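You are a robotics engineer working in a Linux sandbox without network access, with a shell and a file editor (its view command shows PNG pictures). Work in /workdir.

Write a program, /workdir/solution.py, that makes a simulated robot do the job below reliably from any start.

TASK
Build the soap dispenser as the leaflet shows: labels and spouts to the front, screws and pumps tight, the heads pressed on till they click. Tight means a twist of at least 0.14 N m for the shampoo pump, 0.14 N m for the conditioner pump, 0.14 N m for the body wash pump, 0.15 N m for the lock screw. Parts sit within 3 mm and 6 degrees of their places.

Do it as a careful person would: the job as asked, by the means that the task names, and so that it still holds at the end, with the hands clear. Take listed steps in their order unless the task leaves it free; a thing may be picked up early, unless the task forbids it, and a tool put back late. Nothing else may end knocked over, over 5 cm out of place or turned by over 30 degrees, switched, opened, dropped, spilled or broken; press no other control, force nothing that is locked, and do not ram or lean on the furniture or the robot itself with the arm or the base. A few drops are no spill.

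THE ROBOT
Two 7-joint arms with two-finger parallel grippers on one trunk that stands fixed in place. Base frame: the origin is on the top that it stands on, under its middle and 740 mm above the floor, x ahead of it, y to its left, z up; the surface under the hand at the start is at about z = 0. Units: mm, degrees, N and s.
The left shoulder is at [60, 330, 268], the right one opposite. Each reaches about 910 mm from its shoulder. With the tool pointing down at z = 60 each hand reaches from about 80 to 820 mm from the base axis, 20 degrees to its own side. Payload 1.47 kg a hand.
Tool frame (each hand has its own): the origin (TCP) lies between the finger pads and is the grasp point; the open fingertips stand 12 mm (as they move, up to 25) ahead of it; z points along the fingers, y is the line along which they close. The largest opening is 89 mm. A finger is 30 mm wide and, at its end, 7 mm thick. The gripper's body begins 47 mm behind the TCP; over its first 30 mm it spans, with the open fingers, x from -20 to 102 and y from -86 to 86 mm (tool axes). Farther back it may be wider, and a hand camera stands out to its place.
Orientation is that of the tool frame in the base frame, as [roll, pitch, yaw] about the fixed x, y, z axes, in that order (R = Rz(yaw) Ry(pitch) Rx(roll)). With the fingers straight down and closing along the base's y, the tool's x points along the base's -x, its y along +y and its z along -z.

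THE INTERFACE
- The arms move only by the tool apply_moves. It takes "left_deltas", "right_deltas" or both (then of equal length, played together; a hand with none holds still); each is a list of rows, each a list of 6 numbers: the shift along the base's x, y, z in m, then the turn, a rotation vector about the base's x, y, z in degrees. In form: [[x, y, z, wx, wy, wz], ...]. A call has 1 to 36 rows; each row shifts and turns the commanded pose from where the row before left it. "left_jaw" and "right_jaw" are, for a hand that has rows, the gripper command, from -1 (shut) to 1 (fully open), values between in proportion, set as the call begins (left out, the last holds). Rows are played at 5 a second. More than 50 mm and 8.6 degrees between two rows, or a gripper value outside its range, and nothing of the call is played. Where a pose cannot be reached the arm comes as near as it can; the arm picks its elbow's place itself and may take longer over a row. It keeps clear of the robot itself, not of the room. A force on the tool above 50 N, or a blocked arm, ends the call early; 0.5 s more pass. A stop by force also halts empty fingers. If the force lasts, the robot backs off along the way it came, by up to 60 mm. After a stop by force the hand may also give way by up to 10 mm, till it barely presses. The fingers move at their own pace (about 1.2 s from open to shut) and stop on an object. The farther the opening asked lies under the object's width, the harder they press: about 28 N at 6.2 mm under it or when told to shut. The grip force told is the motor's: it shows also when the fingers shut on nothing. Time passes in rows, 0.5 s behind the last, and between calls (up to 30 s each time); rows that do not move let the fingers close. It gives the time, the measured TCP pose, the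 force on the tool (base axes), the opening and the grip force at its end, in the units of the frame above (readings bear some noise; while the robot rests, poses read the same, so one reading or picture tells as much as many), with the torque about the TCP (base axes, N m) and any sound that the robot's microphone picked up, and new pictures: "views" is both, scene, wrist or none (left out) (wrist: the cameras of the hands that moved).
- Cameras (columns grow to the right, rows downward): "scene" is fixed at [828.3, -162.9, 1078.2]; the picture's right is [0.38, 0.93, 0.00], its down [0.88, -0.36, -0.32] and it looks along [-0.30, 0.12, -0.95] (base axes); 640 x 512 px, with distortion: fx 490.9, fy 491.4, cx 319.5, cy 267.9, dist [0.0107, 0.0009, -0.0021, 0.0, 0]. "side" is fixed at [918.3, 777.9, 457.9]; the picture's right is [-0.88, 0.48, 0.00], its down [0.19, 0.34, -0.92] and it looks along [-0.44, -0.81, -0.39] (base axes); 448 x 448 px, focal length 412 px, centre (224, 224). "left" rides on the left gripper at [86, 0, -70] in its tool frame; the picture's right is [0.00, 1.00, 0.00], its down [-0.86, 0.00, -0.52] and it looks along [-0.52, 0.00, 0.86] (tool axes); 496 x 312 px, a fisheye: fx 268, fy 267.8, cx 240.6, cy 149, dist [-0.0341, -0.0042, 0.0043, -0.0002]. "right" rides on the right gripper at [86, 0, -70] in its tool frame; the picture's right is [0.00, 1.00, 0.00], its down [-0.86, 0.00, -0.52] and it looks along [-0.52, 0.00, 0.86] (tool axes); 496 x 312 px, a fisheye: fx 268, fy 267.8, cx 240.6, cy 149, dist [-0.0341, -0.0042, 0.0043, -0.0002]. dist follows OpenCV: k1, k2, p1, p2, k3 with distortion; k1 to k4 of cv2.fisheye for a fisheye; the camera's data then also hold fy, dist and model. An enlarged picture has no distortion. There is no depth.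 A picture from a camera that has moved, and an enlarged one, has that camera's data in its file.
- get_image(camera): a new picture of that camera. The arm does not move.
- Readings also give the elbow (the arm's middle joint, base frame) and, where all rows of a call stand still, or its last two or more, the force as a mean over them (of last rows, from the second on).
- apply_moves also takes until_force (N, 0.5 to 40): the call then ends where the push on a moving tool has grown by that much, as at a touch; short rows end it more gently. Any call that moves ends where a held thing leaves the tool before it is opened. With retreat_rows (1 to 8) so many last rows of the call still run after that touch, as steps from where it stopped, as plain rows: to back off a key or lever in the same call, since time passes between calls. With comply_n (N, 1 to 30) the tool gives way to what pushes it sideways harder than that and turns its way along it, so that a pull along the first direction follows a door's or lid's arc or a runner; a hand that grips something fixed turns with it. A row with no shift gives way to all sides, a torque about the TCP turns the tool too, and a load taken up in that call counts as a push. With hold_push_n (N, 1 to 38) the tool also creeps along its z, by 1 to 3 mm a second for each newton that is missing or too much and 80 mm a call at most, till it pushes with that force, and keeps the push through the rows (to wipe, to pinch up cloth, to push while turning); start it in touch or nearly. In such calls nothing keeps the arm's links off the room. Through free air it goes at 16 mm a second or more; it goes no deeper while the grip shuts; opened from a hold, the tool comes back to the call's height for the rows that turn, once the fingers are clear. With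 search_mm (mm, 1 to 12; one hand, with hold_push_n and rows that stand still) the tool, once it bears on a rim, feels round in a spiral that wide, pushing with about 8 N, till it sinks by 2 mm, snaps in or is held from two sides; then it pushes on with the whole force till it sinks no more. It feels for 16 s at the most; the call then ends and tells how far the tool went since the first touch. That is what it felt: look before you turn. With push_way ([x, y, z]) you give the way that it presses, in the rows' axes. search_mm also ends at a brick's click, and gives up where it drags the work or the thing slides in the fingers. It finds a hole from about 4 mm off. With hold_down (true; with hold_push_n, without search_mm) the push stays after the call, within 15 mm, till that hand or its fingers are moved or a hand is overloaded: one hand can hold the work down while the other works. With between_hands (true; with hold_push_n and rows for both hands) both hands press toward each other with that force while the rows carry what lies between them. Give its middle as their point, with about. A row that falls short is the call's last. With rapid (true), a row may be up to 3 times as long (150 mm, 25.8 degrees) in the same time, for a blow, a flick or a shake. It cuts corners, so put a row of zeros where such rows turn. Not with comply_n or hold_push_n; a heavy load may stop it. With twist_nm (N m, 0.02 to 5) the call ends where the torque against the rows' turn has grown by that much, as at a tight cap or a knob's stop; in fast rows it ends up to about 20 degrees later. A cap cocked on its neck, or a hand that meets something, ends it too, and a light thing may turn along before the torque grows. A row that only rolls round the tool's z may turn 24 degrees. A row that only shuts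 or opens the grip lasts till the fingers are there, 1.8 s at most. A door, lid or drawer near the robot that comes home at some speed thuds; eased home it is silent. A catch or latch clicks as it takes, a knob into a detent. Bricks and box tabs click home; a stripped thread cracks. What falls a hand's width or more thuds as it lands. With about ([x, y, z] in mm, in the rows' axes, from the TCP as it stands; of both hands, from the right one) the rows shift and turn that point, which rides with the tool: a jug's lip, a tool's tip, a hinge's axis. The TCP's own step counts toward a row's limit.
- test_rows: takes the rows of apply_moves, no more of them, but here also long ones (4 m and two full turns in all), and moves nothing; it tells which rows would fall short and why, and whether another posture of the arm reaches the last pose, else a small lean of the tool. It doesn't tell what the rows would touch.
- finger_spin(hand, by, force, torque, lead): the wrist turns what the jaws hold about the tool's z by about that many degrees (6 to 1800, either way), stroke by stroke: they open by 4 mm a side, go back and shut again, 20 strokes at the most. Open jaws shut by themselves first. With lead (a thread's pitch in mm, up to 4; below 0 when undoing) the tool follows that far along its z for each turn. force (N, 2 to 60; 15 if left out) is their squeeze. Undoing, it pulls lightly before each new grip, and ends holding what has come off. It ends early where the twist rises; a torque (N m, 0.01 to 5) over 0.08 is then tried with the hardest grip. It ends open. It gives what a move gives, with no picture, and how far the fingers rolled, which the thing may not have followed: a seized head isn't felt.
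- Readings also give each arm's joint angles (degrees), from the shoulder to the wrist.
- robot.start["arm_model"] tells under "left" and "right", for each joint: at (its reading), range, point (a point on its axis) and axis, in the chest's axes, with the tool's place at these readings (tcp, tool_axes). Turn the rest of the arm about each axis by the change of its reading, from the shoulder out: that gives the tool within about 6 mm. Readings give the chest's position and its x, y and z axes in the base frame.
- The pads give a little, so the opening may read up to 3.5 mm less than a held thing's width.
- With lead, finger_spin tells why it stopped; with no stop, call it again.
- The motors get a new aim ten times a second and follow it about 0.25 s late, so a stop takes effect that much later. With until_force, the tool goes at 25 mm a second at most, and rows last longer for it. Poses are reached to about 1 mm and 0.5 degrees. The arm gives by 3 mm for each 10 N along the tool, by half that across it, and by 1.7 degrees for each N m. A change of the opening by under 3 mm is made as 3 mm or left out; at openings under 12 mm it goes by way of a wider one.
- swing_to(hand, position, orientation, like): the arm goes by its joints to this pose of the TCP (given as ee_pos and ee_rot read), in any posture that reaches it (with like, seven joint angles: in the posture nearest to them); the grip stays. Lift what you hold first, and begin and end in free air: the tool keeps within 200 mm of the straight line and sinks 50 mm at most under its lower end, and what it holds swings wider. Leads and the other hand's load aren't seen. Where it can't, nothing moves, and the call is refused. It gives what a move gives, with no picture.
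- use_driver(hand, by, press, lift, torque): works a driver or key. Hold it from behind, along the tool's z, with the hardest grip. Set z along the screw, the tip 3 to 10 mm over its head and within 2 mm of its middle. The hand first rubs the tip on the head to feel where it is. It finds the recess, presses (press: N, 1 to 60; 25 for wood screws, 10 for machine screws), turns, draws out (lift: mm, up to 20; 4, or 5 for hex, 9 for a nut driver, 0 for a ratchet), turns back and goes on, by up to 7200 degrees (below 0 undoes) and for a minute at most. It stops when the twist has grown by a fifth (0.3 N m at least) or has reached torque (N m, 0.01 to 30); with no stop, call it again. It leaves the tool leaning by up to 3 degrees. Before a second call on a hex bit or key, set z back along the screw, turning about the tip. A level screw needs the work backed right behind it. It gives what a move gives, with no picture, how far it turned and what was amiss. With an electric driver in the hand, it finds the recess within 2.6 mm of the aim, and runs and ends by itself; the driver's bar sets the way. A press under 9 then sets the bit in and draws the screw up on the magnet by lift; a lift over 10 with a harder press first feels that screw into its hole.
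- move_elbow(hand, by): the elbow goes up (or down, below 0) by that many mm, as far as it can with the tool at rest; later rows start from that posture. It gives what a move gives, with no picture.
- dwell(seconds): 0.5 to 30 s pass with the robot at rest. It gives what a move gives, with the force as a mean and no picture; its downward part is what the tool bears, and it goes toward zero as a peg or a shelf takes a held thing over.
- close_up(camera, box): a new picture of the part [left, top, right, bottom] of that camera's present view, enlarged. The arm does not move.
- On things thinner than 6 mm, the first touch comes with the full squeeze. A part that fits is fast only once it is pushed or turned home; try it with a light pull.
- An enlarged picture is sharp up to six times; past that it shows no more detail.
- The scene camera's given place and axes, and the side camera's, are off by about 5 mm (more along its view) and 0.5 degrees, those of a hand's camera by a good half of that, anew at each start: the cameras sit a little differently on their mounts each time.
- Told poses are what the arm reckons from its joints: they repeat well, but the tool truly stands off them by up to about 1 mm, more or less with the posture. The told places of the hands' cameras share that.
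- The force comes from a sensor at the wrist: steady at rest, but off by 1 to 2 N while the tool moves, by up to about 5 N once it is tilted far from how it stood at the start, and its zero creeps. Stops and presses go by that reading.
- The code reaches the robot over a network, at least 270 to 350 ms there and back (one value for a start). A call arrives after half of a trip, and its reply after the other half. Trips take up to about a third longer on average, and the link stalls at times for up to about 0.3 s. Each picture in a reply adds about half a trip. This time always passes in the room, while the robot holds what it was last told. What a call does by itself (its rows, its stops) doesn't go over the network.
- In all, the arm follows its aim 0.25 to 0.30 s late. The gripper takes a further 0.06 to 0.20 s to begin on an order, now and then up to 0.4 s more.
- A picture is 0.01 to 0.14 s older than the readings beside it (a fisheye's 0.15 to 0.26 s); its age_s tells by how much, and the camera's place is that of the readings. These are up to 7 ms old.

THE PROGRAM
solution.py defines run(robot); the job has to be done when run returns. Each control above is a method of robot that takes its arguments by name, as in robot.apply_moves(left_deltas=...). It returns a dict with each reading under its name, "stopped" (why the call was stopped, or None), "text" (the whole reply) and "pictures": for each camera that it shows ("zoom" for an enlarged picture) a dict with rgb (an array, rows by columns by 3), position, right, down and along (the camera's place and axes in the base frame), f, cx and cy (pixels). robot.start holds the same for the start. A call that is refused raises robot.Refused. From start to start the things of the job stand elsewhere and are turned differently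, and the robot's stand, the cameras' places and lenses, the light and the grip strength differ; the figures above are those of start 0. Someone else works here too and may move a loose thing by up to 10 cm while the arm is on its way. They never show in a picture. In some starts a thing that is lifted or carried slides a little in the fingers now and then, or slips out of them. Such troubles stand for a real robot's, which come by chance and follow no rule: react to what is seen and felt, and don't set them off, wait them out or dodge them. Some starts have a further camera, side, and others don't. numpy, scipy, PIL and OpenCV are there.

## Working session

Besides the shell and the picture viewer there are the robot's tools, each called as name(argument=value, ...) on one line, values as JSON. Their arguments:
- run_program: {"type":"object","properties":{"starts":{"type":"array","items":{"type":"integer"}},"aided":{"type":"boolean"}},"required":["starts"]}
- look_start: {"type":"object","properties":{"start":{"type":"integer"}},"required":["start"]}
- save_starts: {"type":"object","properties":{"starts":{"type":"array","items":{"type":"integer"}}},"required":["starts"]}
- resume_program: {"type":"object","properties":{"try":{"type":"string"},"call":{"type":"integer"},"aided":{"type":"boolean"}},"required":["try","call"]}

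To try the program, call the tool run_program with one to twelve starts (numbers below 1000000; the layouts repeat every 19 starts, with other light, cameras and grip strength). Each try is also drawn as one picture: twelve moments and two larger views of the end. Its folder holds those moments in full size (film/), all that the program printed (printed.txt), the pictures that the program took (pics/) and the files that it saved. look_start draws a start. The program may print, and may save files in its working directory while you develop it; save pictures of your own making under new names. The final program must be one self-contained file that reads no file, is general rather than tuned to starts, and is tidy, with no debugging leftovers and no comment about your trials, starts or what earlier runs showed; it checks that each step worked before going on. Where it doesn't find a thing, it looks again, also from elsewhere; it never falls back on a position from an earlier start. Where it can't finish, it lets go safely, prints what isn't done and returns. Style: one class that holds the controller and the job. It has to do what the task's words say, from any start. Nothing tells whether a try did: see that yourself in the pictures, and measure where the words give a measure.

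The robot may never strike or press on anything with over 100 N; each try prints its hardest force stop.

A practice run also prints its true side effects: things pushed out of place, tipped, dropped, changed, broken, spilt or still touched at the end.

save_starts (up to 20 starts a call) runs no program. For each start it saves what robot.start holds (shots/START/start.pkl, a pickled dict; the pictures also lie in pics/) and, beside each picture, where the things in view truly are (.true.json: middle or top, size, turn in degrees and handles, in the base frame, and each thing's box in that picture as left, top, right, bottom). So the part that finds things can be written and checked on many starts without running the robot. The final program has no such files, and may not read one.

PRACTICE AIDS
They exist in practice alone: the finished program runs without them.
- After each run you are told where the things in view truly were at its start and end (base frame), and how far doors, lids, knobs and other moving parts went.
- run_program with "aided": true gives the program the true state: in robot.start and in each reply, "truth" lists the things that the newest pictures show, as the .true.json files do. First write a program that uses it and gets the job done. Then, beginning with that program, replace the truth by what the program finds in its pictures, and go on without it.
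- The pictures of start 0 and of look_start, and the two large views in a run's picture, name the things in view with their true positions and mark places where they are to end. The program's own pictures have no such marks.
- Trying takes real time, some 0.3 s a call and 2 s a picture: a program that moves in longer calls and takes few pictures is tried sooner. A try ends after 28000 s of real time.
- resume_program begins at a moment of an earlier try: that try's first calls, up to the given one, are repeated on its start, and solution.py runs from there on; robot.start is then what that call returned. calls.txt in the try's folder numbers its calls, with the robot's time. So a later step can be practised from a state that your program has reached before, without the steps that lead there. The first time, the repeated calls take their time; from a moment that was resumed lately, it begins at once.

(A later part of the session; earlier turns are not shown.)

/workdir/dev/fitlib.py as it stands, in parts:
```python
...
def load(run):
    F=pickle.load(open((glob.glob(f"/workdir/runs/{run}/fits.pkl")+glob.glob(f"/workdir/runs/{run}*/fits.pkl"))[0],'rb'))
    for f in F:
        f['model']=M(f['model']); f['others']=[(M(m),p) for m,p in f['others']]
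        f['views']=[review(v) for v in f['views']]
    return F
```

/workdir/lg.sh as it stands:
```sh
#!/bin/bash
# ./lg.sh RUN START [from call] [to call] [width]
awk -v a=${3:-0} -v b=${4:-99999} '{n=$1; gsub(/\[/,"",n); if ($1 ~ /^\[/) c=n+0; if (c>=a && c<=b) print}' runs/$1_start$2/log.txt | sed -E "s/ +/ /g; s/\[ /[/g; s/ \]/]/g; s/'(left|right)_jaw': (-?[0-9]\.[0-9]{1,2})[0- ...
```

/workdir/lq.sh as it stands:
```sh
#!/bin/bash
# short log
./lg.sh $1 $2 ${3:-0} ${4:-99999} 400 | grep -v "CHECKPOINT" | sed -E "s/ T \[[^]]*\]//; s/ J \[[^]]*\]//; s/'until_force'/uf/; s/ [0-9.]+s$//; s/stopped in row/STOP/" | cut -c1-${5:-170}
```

View /tmp/m.png

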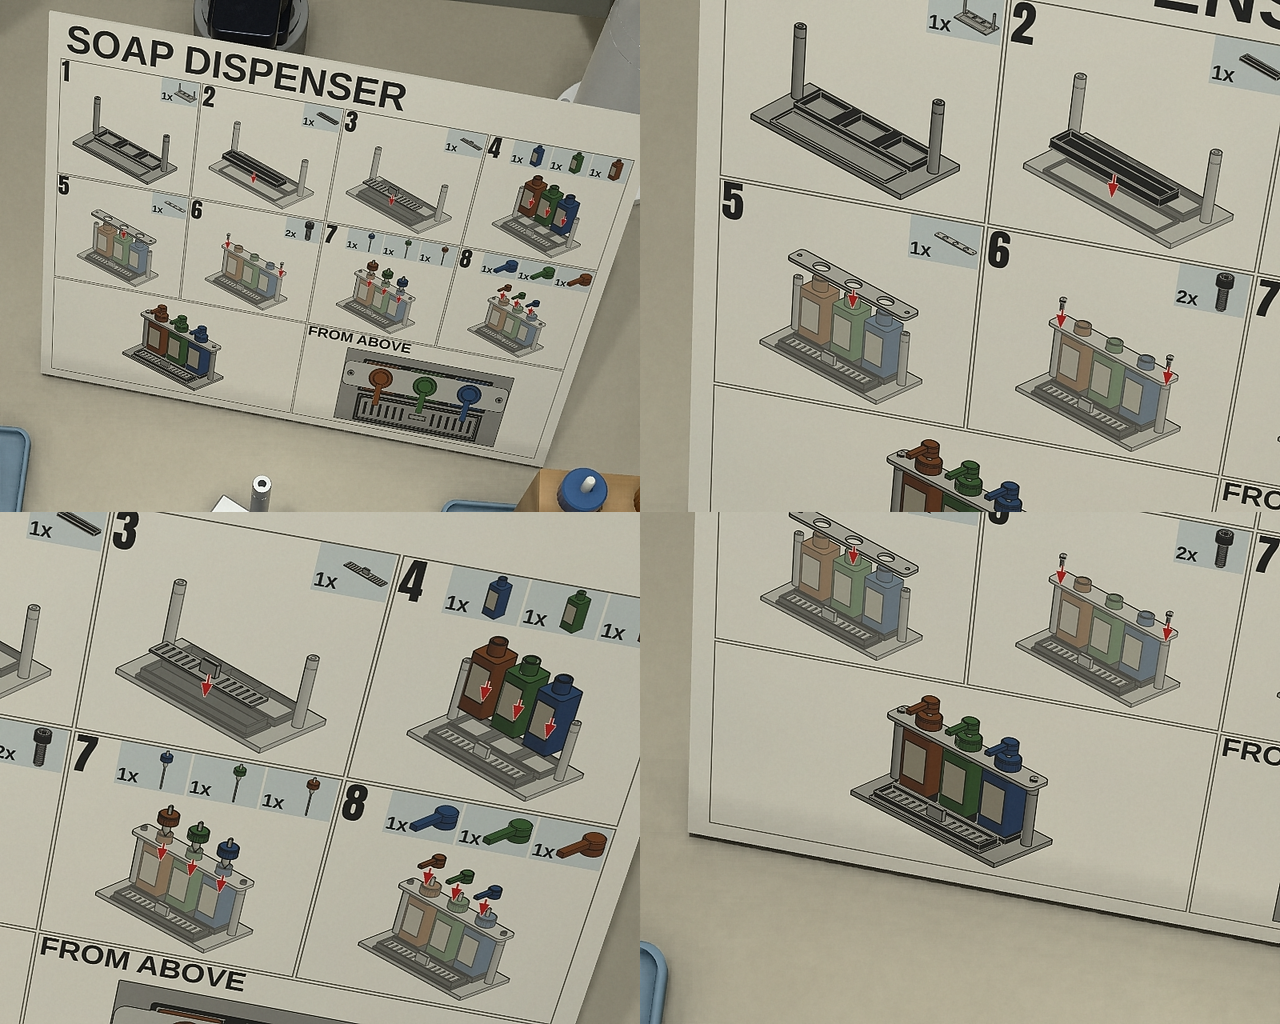

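```bash
cd /workdir; for s in 66 73; do echo == $s; ./lg.sh 014 $s 280 510 420 | grep -E "finger_spin|TEXT fing|TEXT stop|TRUE screw|FAILED|fit[0-9]+ (first|second)|short (first|second)" | sed -E "s/\{'by'[^}]*\}//; s/ J \[[^]]*\].*//" | cut -c1-150 | head -64; done
```

```text
== 66
283 fit54 second screw [649.49 355.34 4. 0. 0.] d [0.02 0.65 0. 0. 0. 0.] score 0.84
288 TRUE screw [([649.0, 355.0, 36.0], 0)]
289 TRUE screw [([642.0, -35.0, 169.0], 0)]
291 TRUE screw [([645.0, -34.0, 147.0], 0)]
292 TRUE screw [([644.0, -34.0, 137.0], 0)]
294 TRUE screw [([644.0, -33.0, 137.0], 0)]
295 TRUE screw [([644.0, -32.0, 127.0], 0)]
295 short second screw [0. 0.] 5.2
296 TRUE screw [([644.0, -32.0, 129.0], 0)]
297 TRUE screw [([644.0, -33.0, 126.0], 0)]
297 short second screw [-0.8 0.] 4.8
298 TRUE screw [([644.0, -33.0, 129.0], 0)]
299 TRUE screw [([645.0, -33.0, 121.0], 0)]
299 short second screw [0.8 0.] -0.7
302 fit59 second screw [644.56 -32.97 109.25 -27.03 0.] d [1.19 -0.07 -0.25 0. 0. -0.] score 0.91
306 fit61 second screw [643.77 -32.55 106.48 27.12 0.] d [0.07 -0.21 -3.02 0. 0. -0.] score 0.51
309 TRUE screw [([645.0, -33.0, 118.0], 0)]
309 r finger_spin  t886 [644.7 -32.9 146.9] y217 l0.2 F [-0.3 0.2 0.] T [-0.04 -0.05 -0.01] gap 15.6 0.0
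309 TEXT stops so far: 1, the hardest at 50 N / fingers rolled: 1070.0 / strokes: 7
314 fit63 second screw [644.14 -33.46 106.01 27.05 0.] d [-0.06 -1.07 3.01 0. 0. -0.] score 0.89
317 TRUE screw [([645.0, -33.0, 116.0], 0)]
317 r finger_spin  t963 [644.5 -32.8 148.3] y-30 l0.7 F [-0.4 0.4 0.1] T [-0.07 -0.05 -0.01] gap 16.0 0.2
317 TEXT stops so far: 1, the hardest at 50 N / fingers rolled: 777.0 / strokes: 7
322 fit65 second screw [643.95 -33.74 103.44 27.01 0.] d [-0.16 0.06 0.03 0. 0. -0.] score 0.88
325 TRUE screw [([645.0, -33.0, 115.0], 0)]
325 r finger_spin  t1045 [644.4 -33.3 147.8] y217 l0.2 F [-0.2 0.4 -0.4] T [-0.06 -0.01 -0.02] gap 15.6 0.0
325 TEXT stops so far: 1, the hardest at 50 N / fingers rolled: 1070.0 / strokes: 7
330 fit67 second screw [643.77 -33.36 102.59 27.01 0.] d [-0.1 -0.02 -0.41 0. 0. 0.] score 0.91
333 r finger_spin  t1128 [644.9 -32.9 147.2] y217 l0.3 F [-0.8 0.5 -0.5] T [-0.08 -0.11 -0.01] gap 15.6 0.1
333 TEXT stops so far: 1, the hardest at 50 N / fingers rolled: 891.0 / strokes: 8
338 fit69 second screw [643.68 -33.53 102.27 27.03 0.] d [-0.12 -0.08 -0.73 0. 0. 0.] score 0.91
341 r finger_spin  t1213 [644.3 -33.4 147.5] y217 l0.5 F [-0.8 0.2 -0.1] T [-0.04 -0.1 -0.01] gap 15.6 0.1
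341 TEXT stops so far: 1, the hardest at 50 N / fingers rolled: 891.0 / strokes: 8
346 fit71 second screw [643.55 -33.71 102.08 27.01 0.] d [-0.05 0.18 -0.92 0. 0. 0.] score 0.91
349 r finger_spin  t1296 [645.2 -33.1 147.8] y217 l0.8 F [-0.5 0.5 -0.2] T [-0.1 -0.07 -0.01] gap 15.6 0.1
349 TEXT stops so far: 1, the hardest at 50 N / fingers rolled: 891.0 / strokes: 7
354 fit73 second screw [643.62 -33.84 102.44 27.02 0.] d [-0.02 -0.19 -0.56 0. 0. 0.] score 0.91
357 r finger_spin  t1377 [644.9 -33.1 147.1] y217 l0.6 F [-0.5 0.7 -0.6] T [-0.13 -0.08 -0.01] gap 15.6 0.0
357 TEXT stops so far: 1, the hardest at 50 N / fingers rolled: 891.0 / strokes: 7
359 FAILED turning in the second screw the second screw does not turn home
369 fit75 second screw [643.59 -33.91 101.85 26.94 0.] d [-0.08 0.08 -1.15 0. 0. -0.] score 0.91
372 r finger_spin  t1498 [643.9 -33.6 147.4] y217 l0.5 F [-0.2 0.3 -0.8] T [-0.06 -0.02 -0.01] gap 15.6 0.1
372 TEXT stops so far: 1, the hardest at 50 N / fingers rolled: 891.0 / strokes: 7
377 fit77 second screw [643.68 -33.69 102.14 26.9 0.] d [0.04 -0.01 -0.86 0. 0. 0.] score 0.91
380 r finger_spin  t1579 [644. -33.3 147.9] y217 l0.6 F [-0.5 0.1 -0.6] T [-0.03 -0.07 -0.01] gap 15.6 0.1
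380 TEXT stops so far: 1, the hardest at 50 N / fingers rolled: 891.0 / strokes: 7
385 fit79 second screw [643.79 -33.81 102.09 26.9 0.] d [-0.01 0.01 -0.93 0. 0. 0.] score 0.91
388 r finger_spin  t1668 [644.9 -32.9 148.] y245 l0.1 F [-0.4 0.6 -0.7] T [-0.11 -0.04 -0.01] gap 16.0 0.1
388 TEXT stops so far: 1, the hardest at 50 N / fingers rolled: 864.0 / strokes: 9 / stopped: the twist at the wrist rose to the torque asked for
417 r finger_spin  t1811 [606.6 -13.4 154.2] y220 l0.8 F [-0.5 0.1 -0.6] T [-0.04 -0.05 -0.01] gap 48.8 0.0
417 TEXT stops so far: 1, the hardest at 50 N / fingers rolled: 1070.0 / strokes: 7
425 r finger_spin  t1841 [606.8 -13.8 152.9] y17 l0.1 F [-0.7 0.2 -1.3] T [-0.05 -0.09 -0.01] gap 48.8 0.0
425 TEXT stops so far: 1, the hardest at 50 N / fingers rolled: 1.0 / strokes: 2 / stopped: the twist at the wrist rose to the torque asked for
452 l finger_spin  t1982 [552.4 14.3 154.3] y203 l0.2 F [1.3 0.3 0.9] T [-0.08 0.16 0.01] gap 48.4 0.0
452 TEXT stops so far: 1, the hardest at 50 N / fingers rolled: 1029.0 / strokes: 8 / stopped: the twist at the wrist rose to the torque asked for
479 r finger_spin  t2118 [496.6 42.1 151.8] y240 l0.1 F [-0.5 0.5 -0.6] T [-0.09 -0.05 -0.02] gap 48.8 0.1
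479 TEXT stops so far: 1, the hardest at 50 N / fingers rolled: 1060.0 / strokes: 7
487 r finger_spin  t2147 [495.9 41.7 152.2] y18 l0.4 F [-0.6 0. -0.5] T [-0.02 -0.08 -0.02] gap 48.8 0.2
487 TEXT stops so far: 1, the hardest at 50 N / fingers rolled: 10.0 / strokes: 2 / stopped: the twist at the wrist rose to the torque asked for
== 73
280 FAILED the yoke the yoke does not go into its place
319 fit51 first screw [633. 363.6 4. 0. 0.] d [-0. 0.06 0. 0. 0. 0.] score 0.81
323 TRUE screw [([633.0, 363.0, 16.0], 1)]
324 TRUE screw [([633.0, 363.0, 35.0], 1)]
325 TRUE screw [([528.0, -55.0, 168.0], 1)]
326 TRUE screw [([528.0, -54.0, 168.0], 1)]
327 TRUE screw [([529.0, -56.0, 149.0], 1)]
328 TRUE screw [([529.0, -56.0, 139.0], 1)]
329 TRUE screw [([529.0, -56.0, 140.0], 1)]
330 TRUE screw [([529.0, -55.0, 140.0], 1)]
331 TRUE screw [([529.0, -55.0, 127.0], 1)]
331 short first screw [0. 0.] 3.6
332 TRUE screw [([529.0, -55.0, 129.0], 1)]
333 short first screw [-0.8 0.] 3.6
334 TRUE screw [([531.0, -56.0, 129.0], 1)]
335 TRUE screw [([531.0, -56.0, 127.0], 1)]
335 short first screw [0.8 0.] 3.4
336 TRUE screw [([529.0, -54.0, 129.0], 2)]
337 TRUE screw [([530.0, -55.0, 127.0], 2)]
337 short first screw [-0.4 0.7] 3.7
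339 TRUE screw [([529.0, -56.0, 127.0], 1)]
339 short first screw [-0.4 -0.7] 3.6
340 TRUE screw [([530.0, -55.0, 128.0], 1)]
341 TRUE screw [([531.0, -55.0, 127.0], 1)]
341 short first screw [0.4 0.7] 3.7
342 TRUE screw [([530.0, -56.0, 129.0], 1)]
343 TRUE screw [([530.0, -56.0, 127.0], 1)]
343 short first screw [0.4 -0.7] 3.8
344 TRUE screw [([529.0, -54.0, 129.0], 1)]
345 TRUE screw [([529.0, -54.0, 127.0], 1)]
345 short first screw [-1.6 0.] 3.5
347 short first screw [-1.2 0.7] 3.5
348 TRUE screw [([528.0, -54.0, 129.0], 1)]
349 TRUE screw [([528.0, -55.0, 122.0], 1)]
349 short first screw [-1.2 -0.7] -1.3
350 TRUE screw [([528.0, -55.0, 121.0], 0)]
352 fit56 first screw [528.38 -53.86 108.25 -45.72 0.] d [0.3 -0.39 -1.25 0. 0. 0.] score 0.90
354 fit57 second screw [641.18 399.72 4. 90. 0.] d [-8. -8. 0. 0. 0. 0.] score 0.00
354 FAILED the second screw the second screw is not where it should be
370 fit60 second screw [641.15 399.69 4. 90. 0.] d [-8. -8. 0. 0. 0. 0.] score 0.00
370 FAILED the second screw the second screw is not where it should be
386 fit63 second screw [640.95 399.83 4. 90. 0.] d [-8. -8. 0. 0. 0. 0.] score 0.00
386 FAILED the second screw the second screw is not where it should be
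391 fit65 first screw [529.24 -53.59 109.35 -39.54 0.] d [-0.07 -0.18 -0.15 0. 0. 0.] score 0.47
394 TRUE screw [([528.0, -55.0, 118.0], 0)]
394 l finger_spin  t1086 [527.9 -54.1 150.4] y140 l0.7 F [0.4 0.2 -0.3] T [-0.02 0.08 0.01] gap 15.1 0.0
394 TEXT fingers rolled: 900.0 / strokes: 8
399 fit67 first screw [528.55 -54.14 106.08 -39.37 0.] d [-0.13 -0.92 0.57 0. 0. 0.] score 0.90
402 TRUE screw [([528.0, -55.0, 115.0], 0)]
402 l finger_spin  t1165 [528.2 -54.5 147.] y141 l0.6 F [-0.1 0.4 -0.8] T [-0.06 0. 0.01] gap 15.9 0.0
402 TEXT fingers rolled: 1080.0 / strokes: 7
407 fit69 first screw [527.95 -54. 102.69 -39.37 0.] d [0.03 0.03 -0.31 0. 0. -0.] score 0.90
410 l finger_spin  t1251 [527.9 -54.3 147.3] y139 l0.4 F [0.2 0.4 -0.8] T [-0.08 0.03 0.01] gap 15.7 0.1
410 TEXT fingers rolled: 1080.0 / strokes: 8
415 fit71 first screw [528.15 -54.04 102.03 -39.34 0.] d [-0.16 0.07 -0.97 0. 0. 0.] score 0.91
418 l finger_spin  t1340 [527. -54.1 148.] y141 l0.9 F [-0.5 0.3 -0.1] T [-0.04 -0.06 0.] gap 15.7 0.1
418 TEXT fingers rolled: 1080.0 / strokes: 7
423 fit73 first screw [527.93 -53.8 102.17 -39.23 0.] d [-0.11 -0.12 -0.95 0. 0. -0.] score 0.91
426 l finger_spin  t1428 [528.1 -54.2 148.3] y140 l0.4 F [-0.2 -0.3 0.3] T [0.04 -0.02 0.01] gap 15.7 0.0
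426 TEXT fingers rolled: 1080.0 / strokes: 7
431 fit75 first screw [527.82 -53.96 101.96 -39.34 0.] d [-0.08 0.08 -1.46 0. 0. -0.] score 0.91
434 l finger_spin  t1513 [527.5 -54.1 147.9] y140 l1.0 F [0. -0.1 0.1] T [0.03 0.03 0.] gap 15.7 0.0
434 TEXT fingers rolled: 1080.0 / strokes: 7
439 fit77 first screw [527.91 -53.9 101.95 -39.3 0.] d [-0.02 -0.05 -1.06 0. 0. 0.] score 0.91
```

```bash
cd /workdir; ./lq.sh 014 74 205 272 130 | grep -vE "^[0-9]* [lr] [0-9]* " | grep -v "TRUE body.*, 8[0-9].0\]" | cut -c1-130 | head -60; grep -E "TRUE (disp|shampoo fl|cond.* fl)" runs/014_start74/log.txt | tail -8
```

```text
205 moved 0.5
205 fit27 held green flask [555.61 68.63 24.03 -111.29 0.29] d [0.39 0.31 -0.03 0.14 0.06 -0.04] score 0.83
205 fit28 stand [537.18 77.1 0. -111.45 0.] d [-1. -0.6 0. 0. 0. -0.07] score 0.00
207 TRUE conditioner flask [556.0, 70.0, 73.0] -111.0 tilt 0
207 short green flask [0. 0.] -0.7
210 fit29 green flask [556.72 68.9 9.49 -110.54 0.] d [-0.5 0.59 -0.51 0. 0. 0.83] score 0.86
210 seated green flask True [-0.5 0.59 -0.51 0. 0. 0.83]
212 fit30 label [449.64 -229.33 4. 89.47 0.] d [-0.84 -0.27 0. 0. 0. -1.04] score 0.87
212 front [449.64 -229.33 4. 89.47 0.]
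212 PLAN blue flask right w46 take 0.7 lean 0 wound -105 cost 0.0 
214 fit31 blue flask [449.43 -228.99 4. 89.26 0.] d [0.34 0.21 0. 0. 0. -0.21] score 0.89
220 TRUE body wash flask [533.0, 13.0, 113.0] -111.0 tilt 0
221 TRUE body wash flask [533.0, 13.0, 114.0] -111.0 tilt 0
221 slid blue flask [-0.19 0.03 -4.4 -0.06 -0.24 -0.02] 0.6021940381566094 0.8164012068554983
221 moved 4.5
221 fit32 held blue flask [533.2 12.36 49.83 -111.39 0.18] d [-0.19 0.03 -4.4 -0.06 -0.24 -0.02] score 0.82
221 fit33 stand [537.76 76.68 0. -111.72 0.] d [-0.83 0.1 0. 0. 0. -0.34] score 0.83
222 TRUE body wash flask [534.0, 12.0, 97.0] -111.0 tilt 0
224 moved 0.5
224 fit34 held blue flask [534.28 12.46 24.36 -111.46 0.28] d [-0.48 0.13 0.02 0.02 0.2 -0.07] score 0.79
224 fit35 stand [537.71 76.14 0. -111.73 0.] d [0.52 0.15 0. 0. 0. -0.01] score 0.67
226 TRUE body wash flask [533.0, 11.0, 79.0] -112.0 tilt 1
226 short blue flask [0. 0.] 5.5
228 TRUE body wash flask [532.0, 11.0, 79.0] -112.0 tilt 0
228 short blue flask [-1. 0.] 5.7
230 TRUE body wash flask [533.0, 13.0, 79.0] -111.0 tilt 0
230 short blue flask [1. 0.] 5.9
232 TRUE body wash flask [532.0, 12.0, 79.0] -112.0 tilt 0
232 short blue flask [-0.5 0.87] 5.6
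234 TRUE body wash flask [533.0, 12.0, 79.0] -112.0 tilt 0
234 short blue flask [-0.5 -0.87] 5.6
236 TRUE body wash flask [532.0, 12.0, 79.0] -112.0 tilt 0
236 short blue flask [0.5 0.87] 5.6
238 TRUE body wash flask [533.0, 13.0, 79.0] -112.0 tilt 0
238 short blue flask [0.5 -0.87] 5.5
240 short blue flask [-2. 0.] 7.5
242 short blue flask [-1.5 0.87] 8.2
244 TRUE body wash flask [533.0, 11.0, 79.0] -112.0 tilt 0
244 short blue flask [-1.5 -0.87] 5.8
246 TRUE body wash flask [533.0, 13.0, 79.0] -112.0 tilt 0
246 short blue flask [1.5 0.87] 5.7
248 TRUE body wash flask [534.0, 13.0, 79.0] -112.0 tilt 0
248 short blue flask [1.5 -0.87] 6.0
250 TRUE body wash flask [533.0, 13.0, 79.0] -112.0 tilt 0
250 short blue flask [2. 0.] 5.7
252 short blue flask [-2.5 0.87] 7.4
254 short blue flask [-2.5 -0.87] 9.3
256 TRUE body wash flask [532.0, 12.0, 79.0] -112.0 tilt 1
256 short blue flask [0. 1.74] 5.7
258 TRUE body wash flask [534.0, 12.0, 79.0] -112.0 tilt 0
258 short blue flask [0. -1.74] 5.4
260 short blue flask [-3. 0.] 8.1
262 short blue flask [-1. 1.74] 8.8
264 TRUE body wash flask [534.0, 11.0, 79.0] -112.0 tilt 0
264 short blue flask [-1. -1.74] 5.7
266 short blue flask [1. 1.74] 7.7
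268 TRUE body wash flask [534.0, 12.0, 79.0] -112.0 tilt 0
268 short blue flask [1. -1.74] 5.7
270 short blue flask [2.5 0.87] 8.3
270 FAILED the blue flask the blue flask does not go into its place
[186 2063]       TRUE shampoo flask [578.0, 128.0, 73.0] -112.0 tilt 1
[198 2151]       TRUE conditioner flask [450.0, -314.0, 67.0] 90.0 tilt 0
[199 2159]       TRUE conditioner flask [450.0, -314.0, 87.0] 90.0 tilt 0
[200 2188]       TRUE conditioner flask [555.0, 69.0, 118.0] -112.0 tilt 0
[201 2193]       TRUE conditioner flask [554.0, 70.0, 119.0] -111.0 tilt 0
[203 2226]       TRUE conditioner flask [556.0, 70.0, 98.0] -111.0 tilt 0
[204 2230]       TRUE conditioner flask [556.0, 70.0, 88.0] -111.0 tilt 0
[207 2264]       TRUE conditioner flask [556.0, 70.0, 73.0] -111.0 tilt 0
```

```bash
cd /workdir; for s in 59 60 63 65 66 67 68 71 72 73 74 75; do echo "== $s"; ./lg.sh 014 $s 0 9999 150 | grep -E "^[0-9]+ short (pan|grid|yoke)" | awk '{k=$3; if(k!=p){printf "\n%s@%s:",k,$1; p=k}; printf " %s",$NF}'; echo; done | grep -v '^$' | cut -c1-260; ./lq.sh 014 72 25 62 140 | grep -E "fit|TRUE|short|seated|PLAN" | cut -c1-140
```

```text
== 59
pan@39: 2.6 1.8 3.9 -0.0
grid@64: 9.0 9.5 9.4 10.2 10.5 11.0 10.1 10.3 10.5 10.7 10.0 10.3 8.9 10.2 10.3 10.3 10.3 9.8 10.9 10.3 9.9 10.1 10.3 -0.2
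yoke@234: 20.6 20.6 20.4 20.7 20.7 20.7 20.5 20.7 20.9 20.6 -0.6
== 60
pan@38: 3.4 1.5
grid@59: 0.2
yoke@192: 21.3 21.2 21.2 21.3 21.6 21.4 21.3 21.6 21.4 21.4 21.3 21.4 21.0 21.2 21.2 21.2 21.4 21.4 21.3 21.5 21.4 21.3 21.2 21.4 21.4 21.2 21.3 21.3 21.8 21.3 21.3 21.4 21.2 21.3 21.3 21.3 21.8 21.4 21.3 21.3 21.3 21.3 21.4 21.3 21.3 21.4 21.3 21.2 21.6 21.3 
== 63
pan@37: 3.0 1.8 -0.1
grid@60: 0.2
yoke@155: 21.1 21.4 21.3 21.4 21.4 21.4 21.2 21.3 21.2 21.1 21.0 21.4 21.3 21.3 21.2 21.2 21.4 21.5 21.1 21.3 21.3 21.2 21.1 21.0 21.4 21.2 21.3 21.3 21.2 20.5 21.3 21.2 21.1 21.3 21.1 21.1 21.1 21.2 21.4 21.2 21.3 21.3 21.2 21.4 21.3 21.1 21.4 21.3 21.3 21.2 
== 65
pan@39: -0.7
grid@58: -0.3
yoke@181: 19.6 19.6 20.1 20.3 20.1 -0.9
== 66
pan@40: 0.1
grid@59: 10.1 10.4 0.6
yoke@200: 21.1 21.2 21.2 21.4 21.1 21.3 21.7 21.0 20.9 21.2 -0.2
== 67
grid@75: -1.9
yoke@206: -0.1
== 68
pan@39: 1.9 1.3
grid@60: 1.5
yoke@353: 20.6 20.8 20.8 21.0 21.0 20.7 20.9 21.0 20.9 20.9 20.6 21.0 20.9 20.9 20.7 20.7 20.7 21.3 20.5 20.8 20.6 20.7 20.9 20.8 20.6 20.9 20.7 20.7 20.7 20.9 20.7 20.8 21.0 20.6 20.9 20.7 20.7 20.9 20.6 20.7 20.8 21.0 20.7 20.7 20.9 20.9 21.1 21.0 20.9 20.8 
== 71
pan@43: 0.2
grid@63: 10.2 12.1 11.0 11.1 11.1 11.0 11.0 10.3 11.5 11.1 11.1 11.5 10.7 11.3 11.1 11.0 11.1 11.0 11.1 11.2 11.2 11.2 11.9 1.3
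yoke@447: 21.7 21.3 21.5 21.5 21.8 21.5 21.6 21.6 21.5 21.5 21.4 21.7 21.6 21.8 21.5 21.8 21.6 21.6 21.5 21.7 21.5 21.4 21.2 21.6 21.5 21.7 21.5 22.0 21.3 21.5 21.5 21.6 21.6 21.7 21.3 21.6 21.3 21.4 21.5 21.6 21.5 21.4 21.5 21.5 21.2 21.4 21.6 21.7 21.6 21.5 
== 72
pan@39: -0.5
grid@58: 9.5 8.8 8.7 9.5 9.5 9.7 9.6 9.4 9.9 10.0 9.6 9.6 8.7 9.3 9.5 9.5 9.9 9.6 9.7 9.6 9.8 9.7 9.4 9.4 9.3 9.1 9.4 9.8 9.6 9.6 9.1 10.1 9.5 9.5 9.5 9.5 9.4 9.6 9.8 9.5 9.5 9.6 9.4 9.3 9.5 9.6 -0.7
yoke@395: 21.5 22.3 21.6 21.6 21.6 21.8 21.5 21.5 21.4 21.5 22.0 21.7 21.4 21.8 21.5 21.5 21.5 21.5 21.5 21.5 21.5 21.7 21.7
== 73
pan@39: -0.7
grid@58: 9.7 10.4 9.4 9.6 9.7 -0.0
yoke@236: 20.2 20.3 20.7 20.4 19.8 20.1 20.6 20.5 20.9 20.1 20.6 20.6 20.6 20.4 20.8 20.5 20.6 20.6 20.5 20.9 20.6 20.4 20.3 20.3 20.3 20.5 20.3 -0.6
== 74
pan@39: -0.3
grid@60: 10.0 10.4 9.9 9.6 10.4 10.6 10.3 10.5 10.3 10.3 10.2 10.2 10.4 9.7 11.0 10.3 10.3 10.4 10.3 10.3 10.3 10.2 9.8 10.4 10.3 10.2 0.1
== 75
pan@38: -0.8
grid@56: -1.4
yoke@278: 21.2 21.3 21.4 21.5 21.3 21.5 21.0 21.4 21.3 21.3 21.2 21.4 21.1 21.2 21.3 21.5 21.4 21.0 21.4 21.0 21.2 21.2 21.3 0.2
25 PLAN pan right w2.8 take 0.2 lean 0 wound -81 cost 0.1 
27 fit0 pan [616.8 -395.45 4. 93. 0.] d [-1.04 0.75 0. 0. 0. 0.02] score 0.83
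32 TRUE drip pan [617.0, -396.0, 31.0] 93.0 tilt 0
33 TRUE drip pan [545.0, -76.0, 50.0] 145.0 tilt 2
34 fit1 held pan [545.61 -76.5 42.12 145.25 0.23] d [-0.88 -0.25 -5.76 -0.08 -0.43 0.05] score 0.78
34 fit2 stand [525.3 -103.95 0. 144.97 0.] d [-0.18 -0.59 0. 0. 0. -0.06] score 0.79
35 TRUE drip pan [544.0, -76.0, 35.0] 145.0 tilt 2
36 TRUE drip pan [544.0, -76.0, 25.0] 145.0 tilt 2
37 fit3 held pan [544.44 -76.01 17.13 144.98 0.22] d [0.2 0.19 -0.04 -0.17 -0.1 -0.02] score 0.88
37 fit4 stand [524.88 -104.51 0. 145.06 0.] d [0.02 0.7 0. 0. 0. 0.09] score 0.84
38 TRUE drip pan [545.0, -76.0, 25.0] 145.0 tilt 2
39 TRUE drip pan [544.0, -76.0, 17.0] 145.0 tilt 1
39 short pan [0. 0.] -0.5
40 TRUE drip pan [544.0, -77.0, 17.0] 145.0 tilt 0
42 fit5 pan [544.39 -76.67 10.02 145.13 0.] d [-0.05 0. 0.02 0. 0. 0.07] score 0.82
42 seated pan True [-0.05 0. 0.02 0. 0. 0.07]
42 PLAN grid left w8 take 0.1 lean 0 wound -70 cost 0.0 
46 fit6 grid [603.3 166.97 4. -87.44 0.] d [-0.66 0.12 0. 0. 0. -0.21] score 0.89
51 TRUE drip grid [603.0, 166.0, 36.0] 92.0 tilt 0
52 TRUE drip grid [545.0, -77.0, 71.0] 145.0 tilt 0
53 fit7 held grid [545.09 -76.14 58.84 -35.1 0.16] d [0.45 0.04 0.02 0. 0.12 0.04] score 0.79
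53 fit8 stand [524.98 -103.74 0. 144.54 0.] d [0.36 -0.7 0. 0. 0. -0.53] score 0.88
54 TRUE drip grid [546.0, -77.0, 50.0] 145.0 tilt 0
55 TRUE drip grid [546.0, -77.0, 40.0] 145.0 tilt 0
56 TRUE drip grid [546.0, -77.0, 41.0] 145.0 tilt 0
56 fit9 held grid [545.14 -76.34 28.82 -35.2 0.26] d [0.19 -0.19 0.08 -0.06 0.38 -0.06] score 0.91
56 fit10 stand [524.32 -103.86 0. 144.63 0.] d [0.47 0.48 0. 0. 0. 0.1] score 0.87
57 TRUE drip grid [545.0, -78.0, 40.0] 144.0 tilt 1
58 TRUE drip grid [545.0, -78.0, 35.0] 144.0 tilt 1
58 short grid [0. 0.] 9.5
59 TRUE drip grid [543.0, -75.0, 37.0] 145.0 tilt 0
60 TRUE drip grid [543.0, -75.0, 35.0] 145.0 tilt 1
60 short grid [-1.6 0.] 8.8
61 TRUE drip grid [547.0, -79.0, 37.0] 144.0 tilt 0
62 TRUE drip grid [547.0, -79.0, 35.0] 144.0 tilt 1
62 short grid [1.6 0.] 8.7
```

```bash
cd /workdir; echo "--67 pan"; ./lq.sh 014 67 5 58 150 | grep -E "pan|jaw|uf|FAILED|mount" | cut -c1-150 | head -30; echo "--67 flask"; ./lq.sh 014 67 78 104 150 | grep -vE "find " | cut -c1-150 | head -36
```

```text
--67 pan
7 mount scene [0. -1.06 -5.49 -0.05 0.41 -0.18] stand [554.07 -69.53 0. -82.69 0.] [0.69]
16 mount left [1.5 -2.06 -0.32 -0.29 -0.38 0.09] stand [557.32 -82.12 0. -82.53 0.] [0.83 0.83 0.75 0.88]
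25 mount right [-1.91 -0.45 0.27 -0.35 0. 0.12] stand [558.07 -81.15 0. -82.6 0.] [0.85 0.78 0.81 0.9]
25 find pan [625.9 -395.45 14. 92.29 0.] [0.62 0.61 0.57 0.54]
25 PLAN pan right w2.8 take 0.3 lean 0 wound -81 cost 0.1 
27 r 34 {jaw -0.68} t138 [644. -396. 77.9] y-88 l0.1 F [-0.4 0.2 -0.1] gap 14.3 0.0 
28 fit0 pan [623.91 -403.46 14. 92.6 0.] d [-7.92 2.31 -0. 0. 0. 0.31] score 0.67
30 r 4 {uf: 6} t142 [641.2 -401.8 48.8] y-87 l0.3 F [-0.3 0.2 0.1] gap 14.3 0.1 
31 r 4 {uf: 3} t143 [641.4 -401.5 45.3] y-87 l0.3 F [-0.2 0.2 -0.2] gap 14.3 0.0 
32 r 3 {jaw -1.0} t145 [641.6 -401.6 45.5] y-87 l0.3 F [-0.2 0.1 -0.2] gap 0.0 20.5 
32 FAILED the drip pan the fingers did not close on the pan
34 r 3 {jaw -0.68} t148 [641.6 -401.6 45.5] y-87 l0.3 F [-0.2 0.2 -0.2] gap 14.0 0.0 
39 find pan [625.7 -395.61 14. 92.42 0.] [0.62 0.6 0.57 0.56]
39 PLAN pan right w2.8 take 0.2 lean 0 wound -81 cost 0.1 
40 r 14 {jaw -0.68} t188 [645. -395.6 78.6] y-88 l0.3 F [-0.6 0.2 -0.3] gap 14.0 0.1 
41 fit1 pan [623.85 -403.58 14. 92.47 0.] d [-7.89 2.18 0. 0. 0. 0.05] score 0.60
43 r 4 {uf: 6} t192 [641.5 -401.9 48.9] y-88 l0.4 F [-0.6 0.2 -0.1] gap 14.0 0.1 
44 r 4 {uf: 3} t194 [641.3 -402.1 46.5] y-88 l0.3 F [-0.6 0.2 -0.2] gap 14.0 0.1 
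45 r 3 {jaw -1.0} t196 [641.5 -402.3 46.3] y-88 l0.1 F [-0.5 0.2 -0.4] gap 0.0 22.4 
45 FAILED the drip pan the fingers did not close on the pan
47 r 3 {jaw -0.68} t198 [641.5 -402.3 46.3] y-88 l0.1 F [-0.6 0.3 -0.5] gap 14.0 0.0 
52 find pan [625.68 -395.67 14. 92.37 0.] [0.62 0.6 0.57 0.57]
52 PLAN pan right w2.8 take 0.2 lean 0 wound -81 cost 0.1 
53 r 14 {jaw -0.68} t239 [643.7 -394.8 78.3] y-88 l0.3 F [-0.5 0.2 -0.4] gap 14.0 0.0 
54 fit2 pan [623.62 -404.01 14. 92.62 0.] d [-8.25 2.41 0. 0. 0. 0.25] score 0.65
56 r 4 {uf: 6} t243 [642.4 -402.4 48.] y-88 l0.3 F [-0.5 0.3 -0.4] gap 14.0 0.0 
57 r 4 {uf: 3} t245 [642.4 -402.5 45.6] y-88 l0.3 F [-0.7 0.5 -0.3] gap 14.0 0.1 
58 r 3 {jaw -1.0} t247 [642.4 -402.5 45.7] y-88 l0.3 F [-0.6 0.3 -0.3] gap 0.0 22.6 
58 FAILED the drip pan the fingers did not close on the pan
--67 flask
78 fit8 grid [523.29 -86.35 11.79 -82.55 0.] d [0.1 0.24 -2.21 0. 0. -0.01] score 0.74
78 seated grid True [0.1 0.24 -2.21 0. 0. -0.01]
79 l 21 t298 [328.9 540.3 330.4] y38 l0.3 F [-0.4 -0.3 0.1] gap 18.5 0.1 
80 r 9 t301 [503.7 -405.9 184.3] y-2 l0.4 F [-0.4 0.2 -0.4] gap 0.0 22.6 
81 fit9 label [456.1 -413.62 14. 82.6 0.] d [-8.01 2.27 -0. 0. 0. -5.63] score 0.75
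81 front [456.1 -413.62 14. 82.6 0.]
81 PLAN blue flask right w46 take 0.3 lean 0 wound -85 cost 0.2 
82 r 16 {jaw 0.25} t307 [455.7 -413.2 187.1] y263 l0.3 F [-0.3 0.2 -0.3] gap 56.0 0.0 
83 fit10 blue flask [455.81 -415.55 14. 83.01 0.] d [-1.95 0.04 0. 0. 0. 0.41] score 0.51
84 r 2 t309 [455.2 -415.4 168.6] y263 l0.4 F [-0.7 0.1 -0.4] gap 56.0 0.1 
85 TRUE body wash flask [453.0, -416.0, 67.0] 92.0 tilt 0
85 r 14 {uf: 6} t312 [455.9 -414.8 128.8] y263 l0.4 F [-0.5 0.2 -0.3] gap 56.0 0.0 STOP 10 
85 FAILED the blue flask the fingers met something over the blue flask
87 r 5 t315 [455. -414.8 154.3] y263 l0.4 F [-0.5 0.2 -0.1] gap 56.0 0.1 
88 r 11 t318 [329.6 -540. 329.6] y-38 l0.3 F [-0.3 0. -0.3] gap 56.0 0.1 
92 r 9 t352 [503.5 -406.6 184.9] y-2 l0.4 F [-0.7 0.3 -0.2] gap 56.0 0.1 
93 FAILED the blue flask the blue flask is not where it was
95 r 5 t355 [503.6 -407. 209.9] y-2 l0.4 F [-0.8 0.1 -0.3] gap 56.0 0.0 
96 r 9 t358 [330.3 -540.1 329.8] y-38 l0.1 F [-0.6 0.1 -0.2] gap 56.0 0.1 
100 r 9 t392 [504.4 -407.7 184.4] y-3 l0.2 F [-1. -0.1 -0.4] gap 56.0 0.0 
101 fit11 label [456.24 -413.42 14. 82.98 0.] d [-7.87 2.19 0. 0. 0. -3.7] score 0.47
101 front [456.24 -413.42 14. 82.98 0.]
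101 PLAN blue flask right w46 take 0.3 lean 0 wound -85 cost 0.2 
102 r 16 {jaw 0.25} t398 [454.9 -413.1 186.9] y263 l0.4 F [-0.6 0. -0.3] gap 56.0 0.1 
103 fit12 blue flask [454.85 -415.49 14. 88.71 0.] d [-2.22 1.13 0. 0. 0. 5.73] score 0.51
104 r 2 t400 [454.4 -415. 168.8] y269 l0.1 F [-0.7 0.1 -0.2] gap 56.0 0.0 
```

```bash
cd /workdir; echo "--66 50N"; grep -n -m1 "hardest at" runs/014_start66/log.txt | cut -c1-300; ./lq.sh 014 66 128 140 150 >/dev/null; n=$(grep -m1 "hardest at" runs/014_start66/log.txt | sed -E 's/^\[([0-9]+).*/\1/'); ./lq.sh 014 66 $((n-7)) $((n+2)) 170; echo "--72 yoke"; ./lq.sh 014 72 437 454 150 | grep -v "find " | head -30
```

```text
--66 50N
208:[108 1128]     l 3  t313 [608.5 -16.1 103.1] y-27 l0.4 F [0.6 0.2 2.1] T [ 0.06 -0.08  0.02] gap 46.0 13.5 J [28, 43, 7, 76, -6, 61, 8] stopped in row 2 ( {'stops so far': '1, the hardest at 50 N'}
101 TRUE shampoo flask [606.0, -13.0, 74.0] 153.0 tilt 1
101 l 8 {uf: 3} t302 [606.1 -13.1 101.6] y-27 l0.1 F [2.2 -0.4 -0.1] gap 46.0 26.3 STOP 5 ( 
101 short orange flask [-1.5 0.87] 4.0
102 TRUE shampoo flask [605.0, -13.0, 77.0] 153.0 tilt 1
102 l 3 t303 [605.2 -13.3 103.7] y-27 l0.3 F [5.8 -1.6 -1.2] gap 46.0 27.1 
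103 TRUE shampoo flask [605.0, -14.0, 76.0] 153.0 tilt 1
103 l 9 {uf: 3} t305 [605.1 -13.7 103.] y-27 l0.3 F [3.1 -0.9 0.4] gap 46.0 26.8 STOP 5 ( 
103 short orange flask [-1.5 -0.87] 5.4
104 TRUE shampoo flask [606.0, -14.0, 76.0] 153.0 tilt 1
104 l 4 t307 [606. -13.9 103.4] y-27 l0.6 F [0.5 0.4 -0.5] gap 46.0 26.9 
105 TRUE shampoo flask [607.0, -14.0, 74.0] 153.0 tilt 1
105 l 10 {uf: 3} t309 [606.6 -13.5 101.5] y-27 l0.4 F [-0.5 0.9 -0.7] gap 46.0 27.2 STOP 5 ( 
105 short orange flask [1.5 0.87] 3.9
106 TRUE shampoo flask [607.0, -15.0, 75.0] 153.0 tilt 1
106 l 3 t310 [606.8 -14.8 102.6] y-27 l0.8 F [-3.8 3.6 0.7] gap 46.0 26.9 
107 TRUE shampoo flask [607.0, -15.0, 73.0] 153.0 tilt 0
107 l 9 {uf: 3} t312 [607.4 -15.4 100.4] y-27 l0.4 F [-2.2 2.6 0.7] gap 46.0 26.6 STOP 5 ( 
107 short orange flask [1.5 -0.87] 2.8
108 TRUE shampoo flask [610.0, -17.0, 83.0] 153.0 tilt 1
108 l 3 t313 [608.5 -16.1 103.1] y-27 l0.4 F [0.6 0.2 2.1] gap 46.0 13.5 STOP 2 ( {'stops so far': '1, the hardest at 50 N'}
108 TEXT stops so far: 1, the hardest at 50 N / STOP 2 (left hand): the force on the tool passed its limit at 50 N (the readings are from after the stop); the commanded p
109 TRUE shampoo flask [610.0, -16.0, 83.0] 153.0 tilt 1
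109 l 9 {uf: 3} t315 [608.4 -15.5 103.] y-27 l0.1 F [0.6 0.7 0.3] gap 46.0 26.1 STOP 3 ( {'stops so far': '1, the hardest at 50 N'}
109 short orange flask [2. 0.] 5.4
110 TRUE shampoo flask [606.0, -13.0, 85.0] 153.0 tilt 1
110 l 4 t316 [604.3 -12.1 104.8] y-27 l0.0 F [0.6 0.2 -0.3] gap 46.0 26.4 {'stops so far': '1, the hardest at 50 N'}
--72 yoke
437 TRUE bottle yoke [512.0, -122.0, 139.0] 145.0 tilt 0
437 r 27 {uf: 3} t1032 [511. -121.4 162.2] y-35 l0.1 F [0. 0.2 1.4] gap 40.0 27.6 STOP 6 ( 
437 short yoke [1.2 -2.09] 21.7
438 TRUE bottle yoke [514.0, -120.0, 141.0] 145.0 tilt 0
438 r 4 t1033 [513.5 -119.1 163.6] y-35 l0.3 F [0. 0.8 -0.8] gap 40.0 28.3 
439 TRUE bottle yoke [514.0, -120.0, 139.0] 145.0 tilt 0
439 r 27 {uf: 3} t1035 [513.3 -119.6 162.2] y-35 l0.3 F [-0.3 0.6 1.1] gap 40.0 27.2 STOP 5 ( 
439 short yoke [3. 1.04] 21.7
439 FAILED the yoke the yoke does not go into its place
441 TRUE bottle yoke [514.0, -120.0, 164.0] 145.0 tilt 0
441 r 5 t1037 [512.6 -119.6 187.3] y-35 l0.3 F [0.4 0.7 -0.6] gap 40.0 27.5 
442 TRUE bottle yoke [430.0, -417.0, 14.0] 125.0 tilt 1
442 r 15 t1040 [397.7 -381.9 276.4] y-37 l0.3 F [0. 1. 0.4] gap 22.9 1.3 STOP 9 ( 
442 TEXT STOP 9 (right hand): the held thing left the tool; the commanded pose is now the measured one
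442 FAILED the yoke the yoke slipped out of the fingers
443 TRUE bottle yoke [430.0, -417.0, 13.0] 125.0 tilt 4
444 r 8 t1043 [329.3 -540.1 330.] y-38 l0.1 F [0.6 0.5 0.5] gap 0.0 23.0 
447 PLAN yoke right w40 take 0.0 lean 0 wound -42 cost 0.1 
448 r 14 {jaw 0.12} t1079 [434.2 -411.4 68.] y-54 l0.2 F [0.2 0.4 0.6] gap 49.5 0.1 
449 fit54 yoke [431.39 -419.88 14. -54.91 0.] d [5.72 -7.01 -0. 0. 0. -0.59] score 0.52
450 r 2 t1081 [431.1 -419.2 50.2] y-55 l0.1 F [0.5 0.2 1.] gap 49.5 0.1 
451 r 3 {uf: 6} t1083 [431. -419.4 43.1] y-54 l0.2 F [0.5 0. 0.8] gap 49.5 0.1 
452 r 4 {uf: 3} t1084 [431.2 -419.6 39.9] y-54 l0.2 F [0.5 0.2 0.3] gap 49.5 0.0 
453 TRUE bottle yoke [445.0, -408.0, 12.0] 121.0 tilt 3
453 r 3 {jaw -1.0} t1086 [431.3 -419.7 40.3] y-54 l0.2 F [0.6 -0.1 1.1] gap 0.0 21.7 
453 FAILED the yoke the fingers did not close on the yoke
```

```bash
cd /workdir; ./lq.sh 014 67 0 25 150 | grep -E "find" | cut -c1-120; python3 - <<'E'
import json,glob
d=json.load(open('shots/10/pics/000_scene.true.json'))
for t in d if isinstance(d,list) else d['things']: 
    if 'tray' in t['name'] or 'yoke' in t['name'] or 'pan' in t['name']: print(t['name'],t.get('centre'),t.get('yaw'))
E
echo "--65 heads"; ./lq.sh 014 65 440 535 150 | grep -E "head|click|heard" | grep -v "find " | awk '/TRUE/{k=$3$4" "$(NF-2); if(k==p) next; p=k} {print}' | cut -c1-140 | head -60
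```

```text
7 find stand [557.91 -77.17 0. -82.97 0.] [0.77 0.77 0.65 0.51]
7 find pump tray [525.78 214.44 0. 90.21 0.] [0.77 0.56 0.49 0.48]
7 find flask tray [527.92 -395.54 0. 2.38 0.] [0.55 0.54 0.52 0.]
25 find yoke [546.12 -411.94 4. 92.61 0.] [0.8 0.78 0.54 0.54]
25 find grid [579.7 169.78 4. 90.47 0.] [0.96 0.74 0.74 0.64]
25 find pan [625.9 -395.45 14. 92.29 0.] [0.62 0.61 0.57 0.54]
25 find key [633.41 300.09 4. 90.54 0.] [0.67 0.65 0.56 0.45]
25 find orange flask [451.1 -327.72 4. 1.39 0.] [0.82 0.5 0.46 0.43]
25 find green flask [459.07 -494.53 4. 0.8 0.] [0.73 0.45 0.41 0.31]
25 find blue flask [458.53 -405.74 14. -2.44 0.] [0.62 0.62 0.33 0.28]
25 find orange pump [421.06 208.06 11. 0. 0.] [0.71 0.51 0.41 0.37]
25 find green pump [420.58 263.89 11. 0. 0.] [0.7 0.51 0.42 0.41]
25 find blue pump [421.6 152.02 11. 0. 0.] [0.64 0.53 0.4 0.39]
25 find orange head [494.76 244.2 4. -1.12 0.] [0.75 0.57 0.52 0.5]
25 find green head [495.12 124.06 4. -0.98 0.] [0.77 0.66 0.41 0.41]
25 find blue head [494.77 183.92 4. -1.03 0.] [0.75 0.57 0.54 0.5]
bottle yoke [547.0, -411.0, 17.0] 93.0
drip pan [622.0, -408.0, 11.0] 93.0
--65 heads
462 PLAN orange head left w22 take 0.0 lean 0 wound -10 cost 0.6 
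464 fit111 orange head [457.48 388.55 4. -0.32 0.] d [-1.6 1.06 0. 0. 0. 1.57] score 0.89
469 TRUE shampoo pump head [475.0, 388.0, 33.0] 90.0 tilt 0
470 TRUE shampoo pump head [533.0, 17.0, 201.0] 150.0 tilt 1
471 fit112 held orange head [523.85 1.5 192.39 54.04 0.18] d [-0.05 0.16 0.01 -0.01 0.2 -0.01] score 0.45
472 TRUE shampoo pump head [532.0, 17.0, 180.0] 151.0 tilt 1
474 fit114 held orange head [523.5 1.77 161.69 54.71 0.77] d [-0.12 0.11 0.13 -0.05 0.79 -0.06] score 0.52
476 short orange head [0. 0.] 7.0
477 l 19 {uf: 18} t1701 [530. 6.9 179.3] y55 l0.7 F [-0.9 0.1 -2.7] gap 22.1 27.9 STOP 10 {'heard': 'snap'}
477 click 18 snap
480 fit116 orange head [524.6 2.4 148.84 57.72 0.] d [0.21 -1.12 1.34 0. 0. 3.18] score 0.65
480 seated orange head True [0.21 -1.12 1.34 0. 0. 3.18]
480 PLAN green head left w22 take 0.0 lean 0 wound 8 cost 0.6 
482 fit117 green head [456.94 268.6 4. -0.29 0.] d [0.52 1.46 0. 0. 0. 0.71] score 0.85
487 TRUE conditioner pump head [474.0, 268.0, 33.0] 89.0 tilt 0
488 TRUE conditioner pump head [487.0, 49.0, 202.0] 135.0 tilt 2
489 fit118 held green head [474.71 36.81 193.41 53.97 0.65] d [-0.26 0.06 0.04 -0.02 0.37 -0.22] score 0.46
490 TRUE conditioner pump head [487.0, 49.0, 180.0] 136.0 tilt 1
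492 fit120 held green head [475.41 36.47 160.99 54.72 0.61] d [-0.35 0.08 0.11 -0.04 0.69 0.03] score 0.55
494 TRUE shampoo pump head [533.0, 18.0, 157.0] 151.0 tilt 2
494 TRUE conditioner pump head [486.0, 51.0, 163.0] 136.0 tilt 1
494 short green head [0. 0.] 6.8
495 TRUE shampoo pump head [534.0, 17.0, 157.0] 151.0 tilt 1
495 TRUE conditioner pump head [489.0, 49.0, 157.0] 135.0 tilt 1
495 l 19 {uf: 18} t1740 [480.4 42.4 177.2] y55 l0.2 F [-1.3 0.1 0.3] gap 21.6 28.4 STOP 11 {'heard': 'snap'}
495 click 18 snap
498 fit122 green head [474.79 37.76 148.15 56.27 0.] d [0.07 -0.84 0.65 0. 0. 1.78] score 0.61
498 seated green head True [0.07 -0.84 0.65 0. 0. 1.78]
498 PLAN blue head left w22 take 0.0 lean 0 wound -1 cost 0.6 
500 fit123 blue head [457.18 328.57 4. -0.27 0.] d [-1.26 1.12 0. 0. 0. 1.3] score 0.87
505 TRUE body wash pump head [475.0, 328.0, 33.0] 90.0 tilt 0
506 TRUE body wash pump head [431.0, 90.0, 202.0] 144.0 tilt 0
507 fit124 held blue head [420.85 74.99 192.03 54.24 0.37] d [-0.78 0.14 0.02 -0.05 0.16 0.13] score 0.85
508 TRUE body wash pump head [432.0, 89.0, 181.0] 145.0 tilt 0
510 fit126 held blue head [421.3 74.22 162.48 54.32 0.69] d [0.33 0.01 0.42 -0.01 0.32 -0.04] score 0.90
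512 TRUE shampoo pump head [533.0, 17.0, 157.0] 151.0 tilt 1
512 TRUE body wash pump head [431.0, 88.0, 166.0] 145.0 tilt 0
512 short blue head [0. 0.] 9.4
514 short blue head [-0.9 0.] 9.6
516 short blue head [0.9 0.] 9.3
518 TRUE conditioner pump head [486.0, 51.0, 157.0] 135.0 tilt 2
518 TRUE body wash pump head [430.0, 89.0, 166.0] 145.0 tilt 0
518 short blue head [-0.45 0.78] 9.4
519 TRUE shampoo pump head [533.0, 18.0, 157.0] 151.0 tilt 2
519 TRUE body wash pump head [432.0, 88.0, 168.0] 145.0 tilt 0
520 short blue head [-0.45 -0.78] 9.2
522 TRUE shampoo pump head [532.0, 18.0, 157.0] 151.0 tilt 2
522 TRUE body wash pump head [431.0, 90.0, 166.0] 145.0 tilt 0
522 short blue head [0.45 0.78] 9.2
524 short blue head [0.45 -0.78] 7.2
525 TRUE shampoo pump head [533.0, 17.0, 157.0] 150.0 tilt 1
525 TRUE body wash pump head [435.0, 87.0, 161.0] 145.0 tilt 1
525 click 18 None
530 TRUE shampoo pump head [533.0, 18.0, 157.0] 150.0 tilt 2
530 TRUE body wash pump head [433.0, 89.0, 157.0] 145.0 tilt 1
530 l 19 {uf: 28} t1814 [425.1 71.5 190.5] y54 l1.9 F [-0.2 -0.4 -0.2] gap 0.0 22.9 STOP 15 {'heard': 'snap'}
530 click 28 snap
532 fit128 blue head [422.88 74.7 148.13 54.86 0.] d [0.94 -1.18 0.63 0. 0. 0.34] score 0.92
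532 seated blue head True [0.94 -1.18 0.63 0. 0. 0.34]
```

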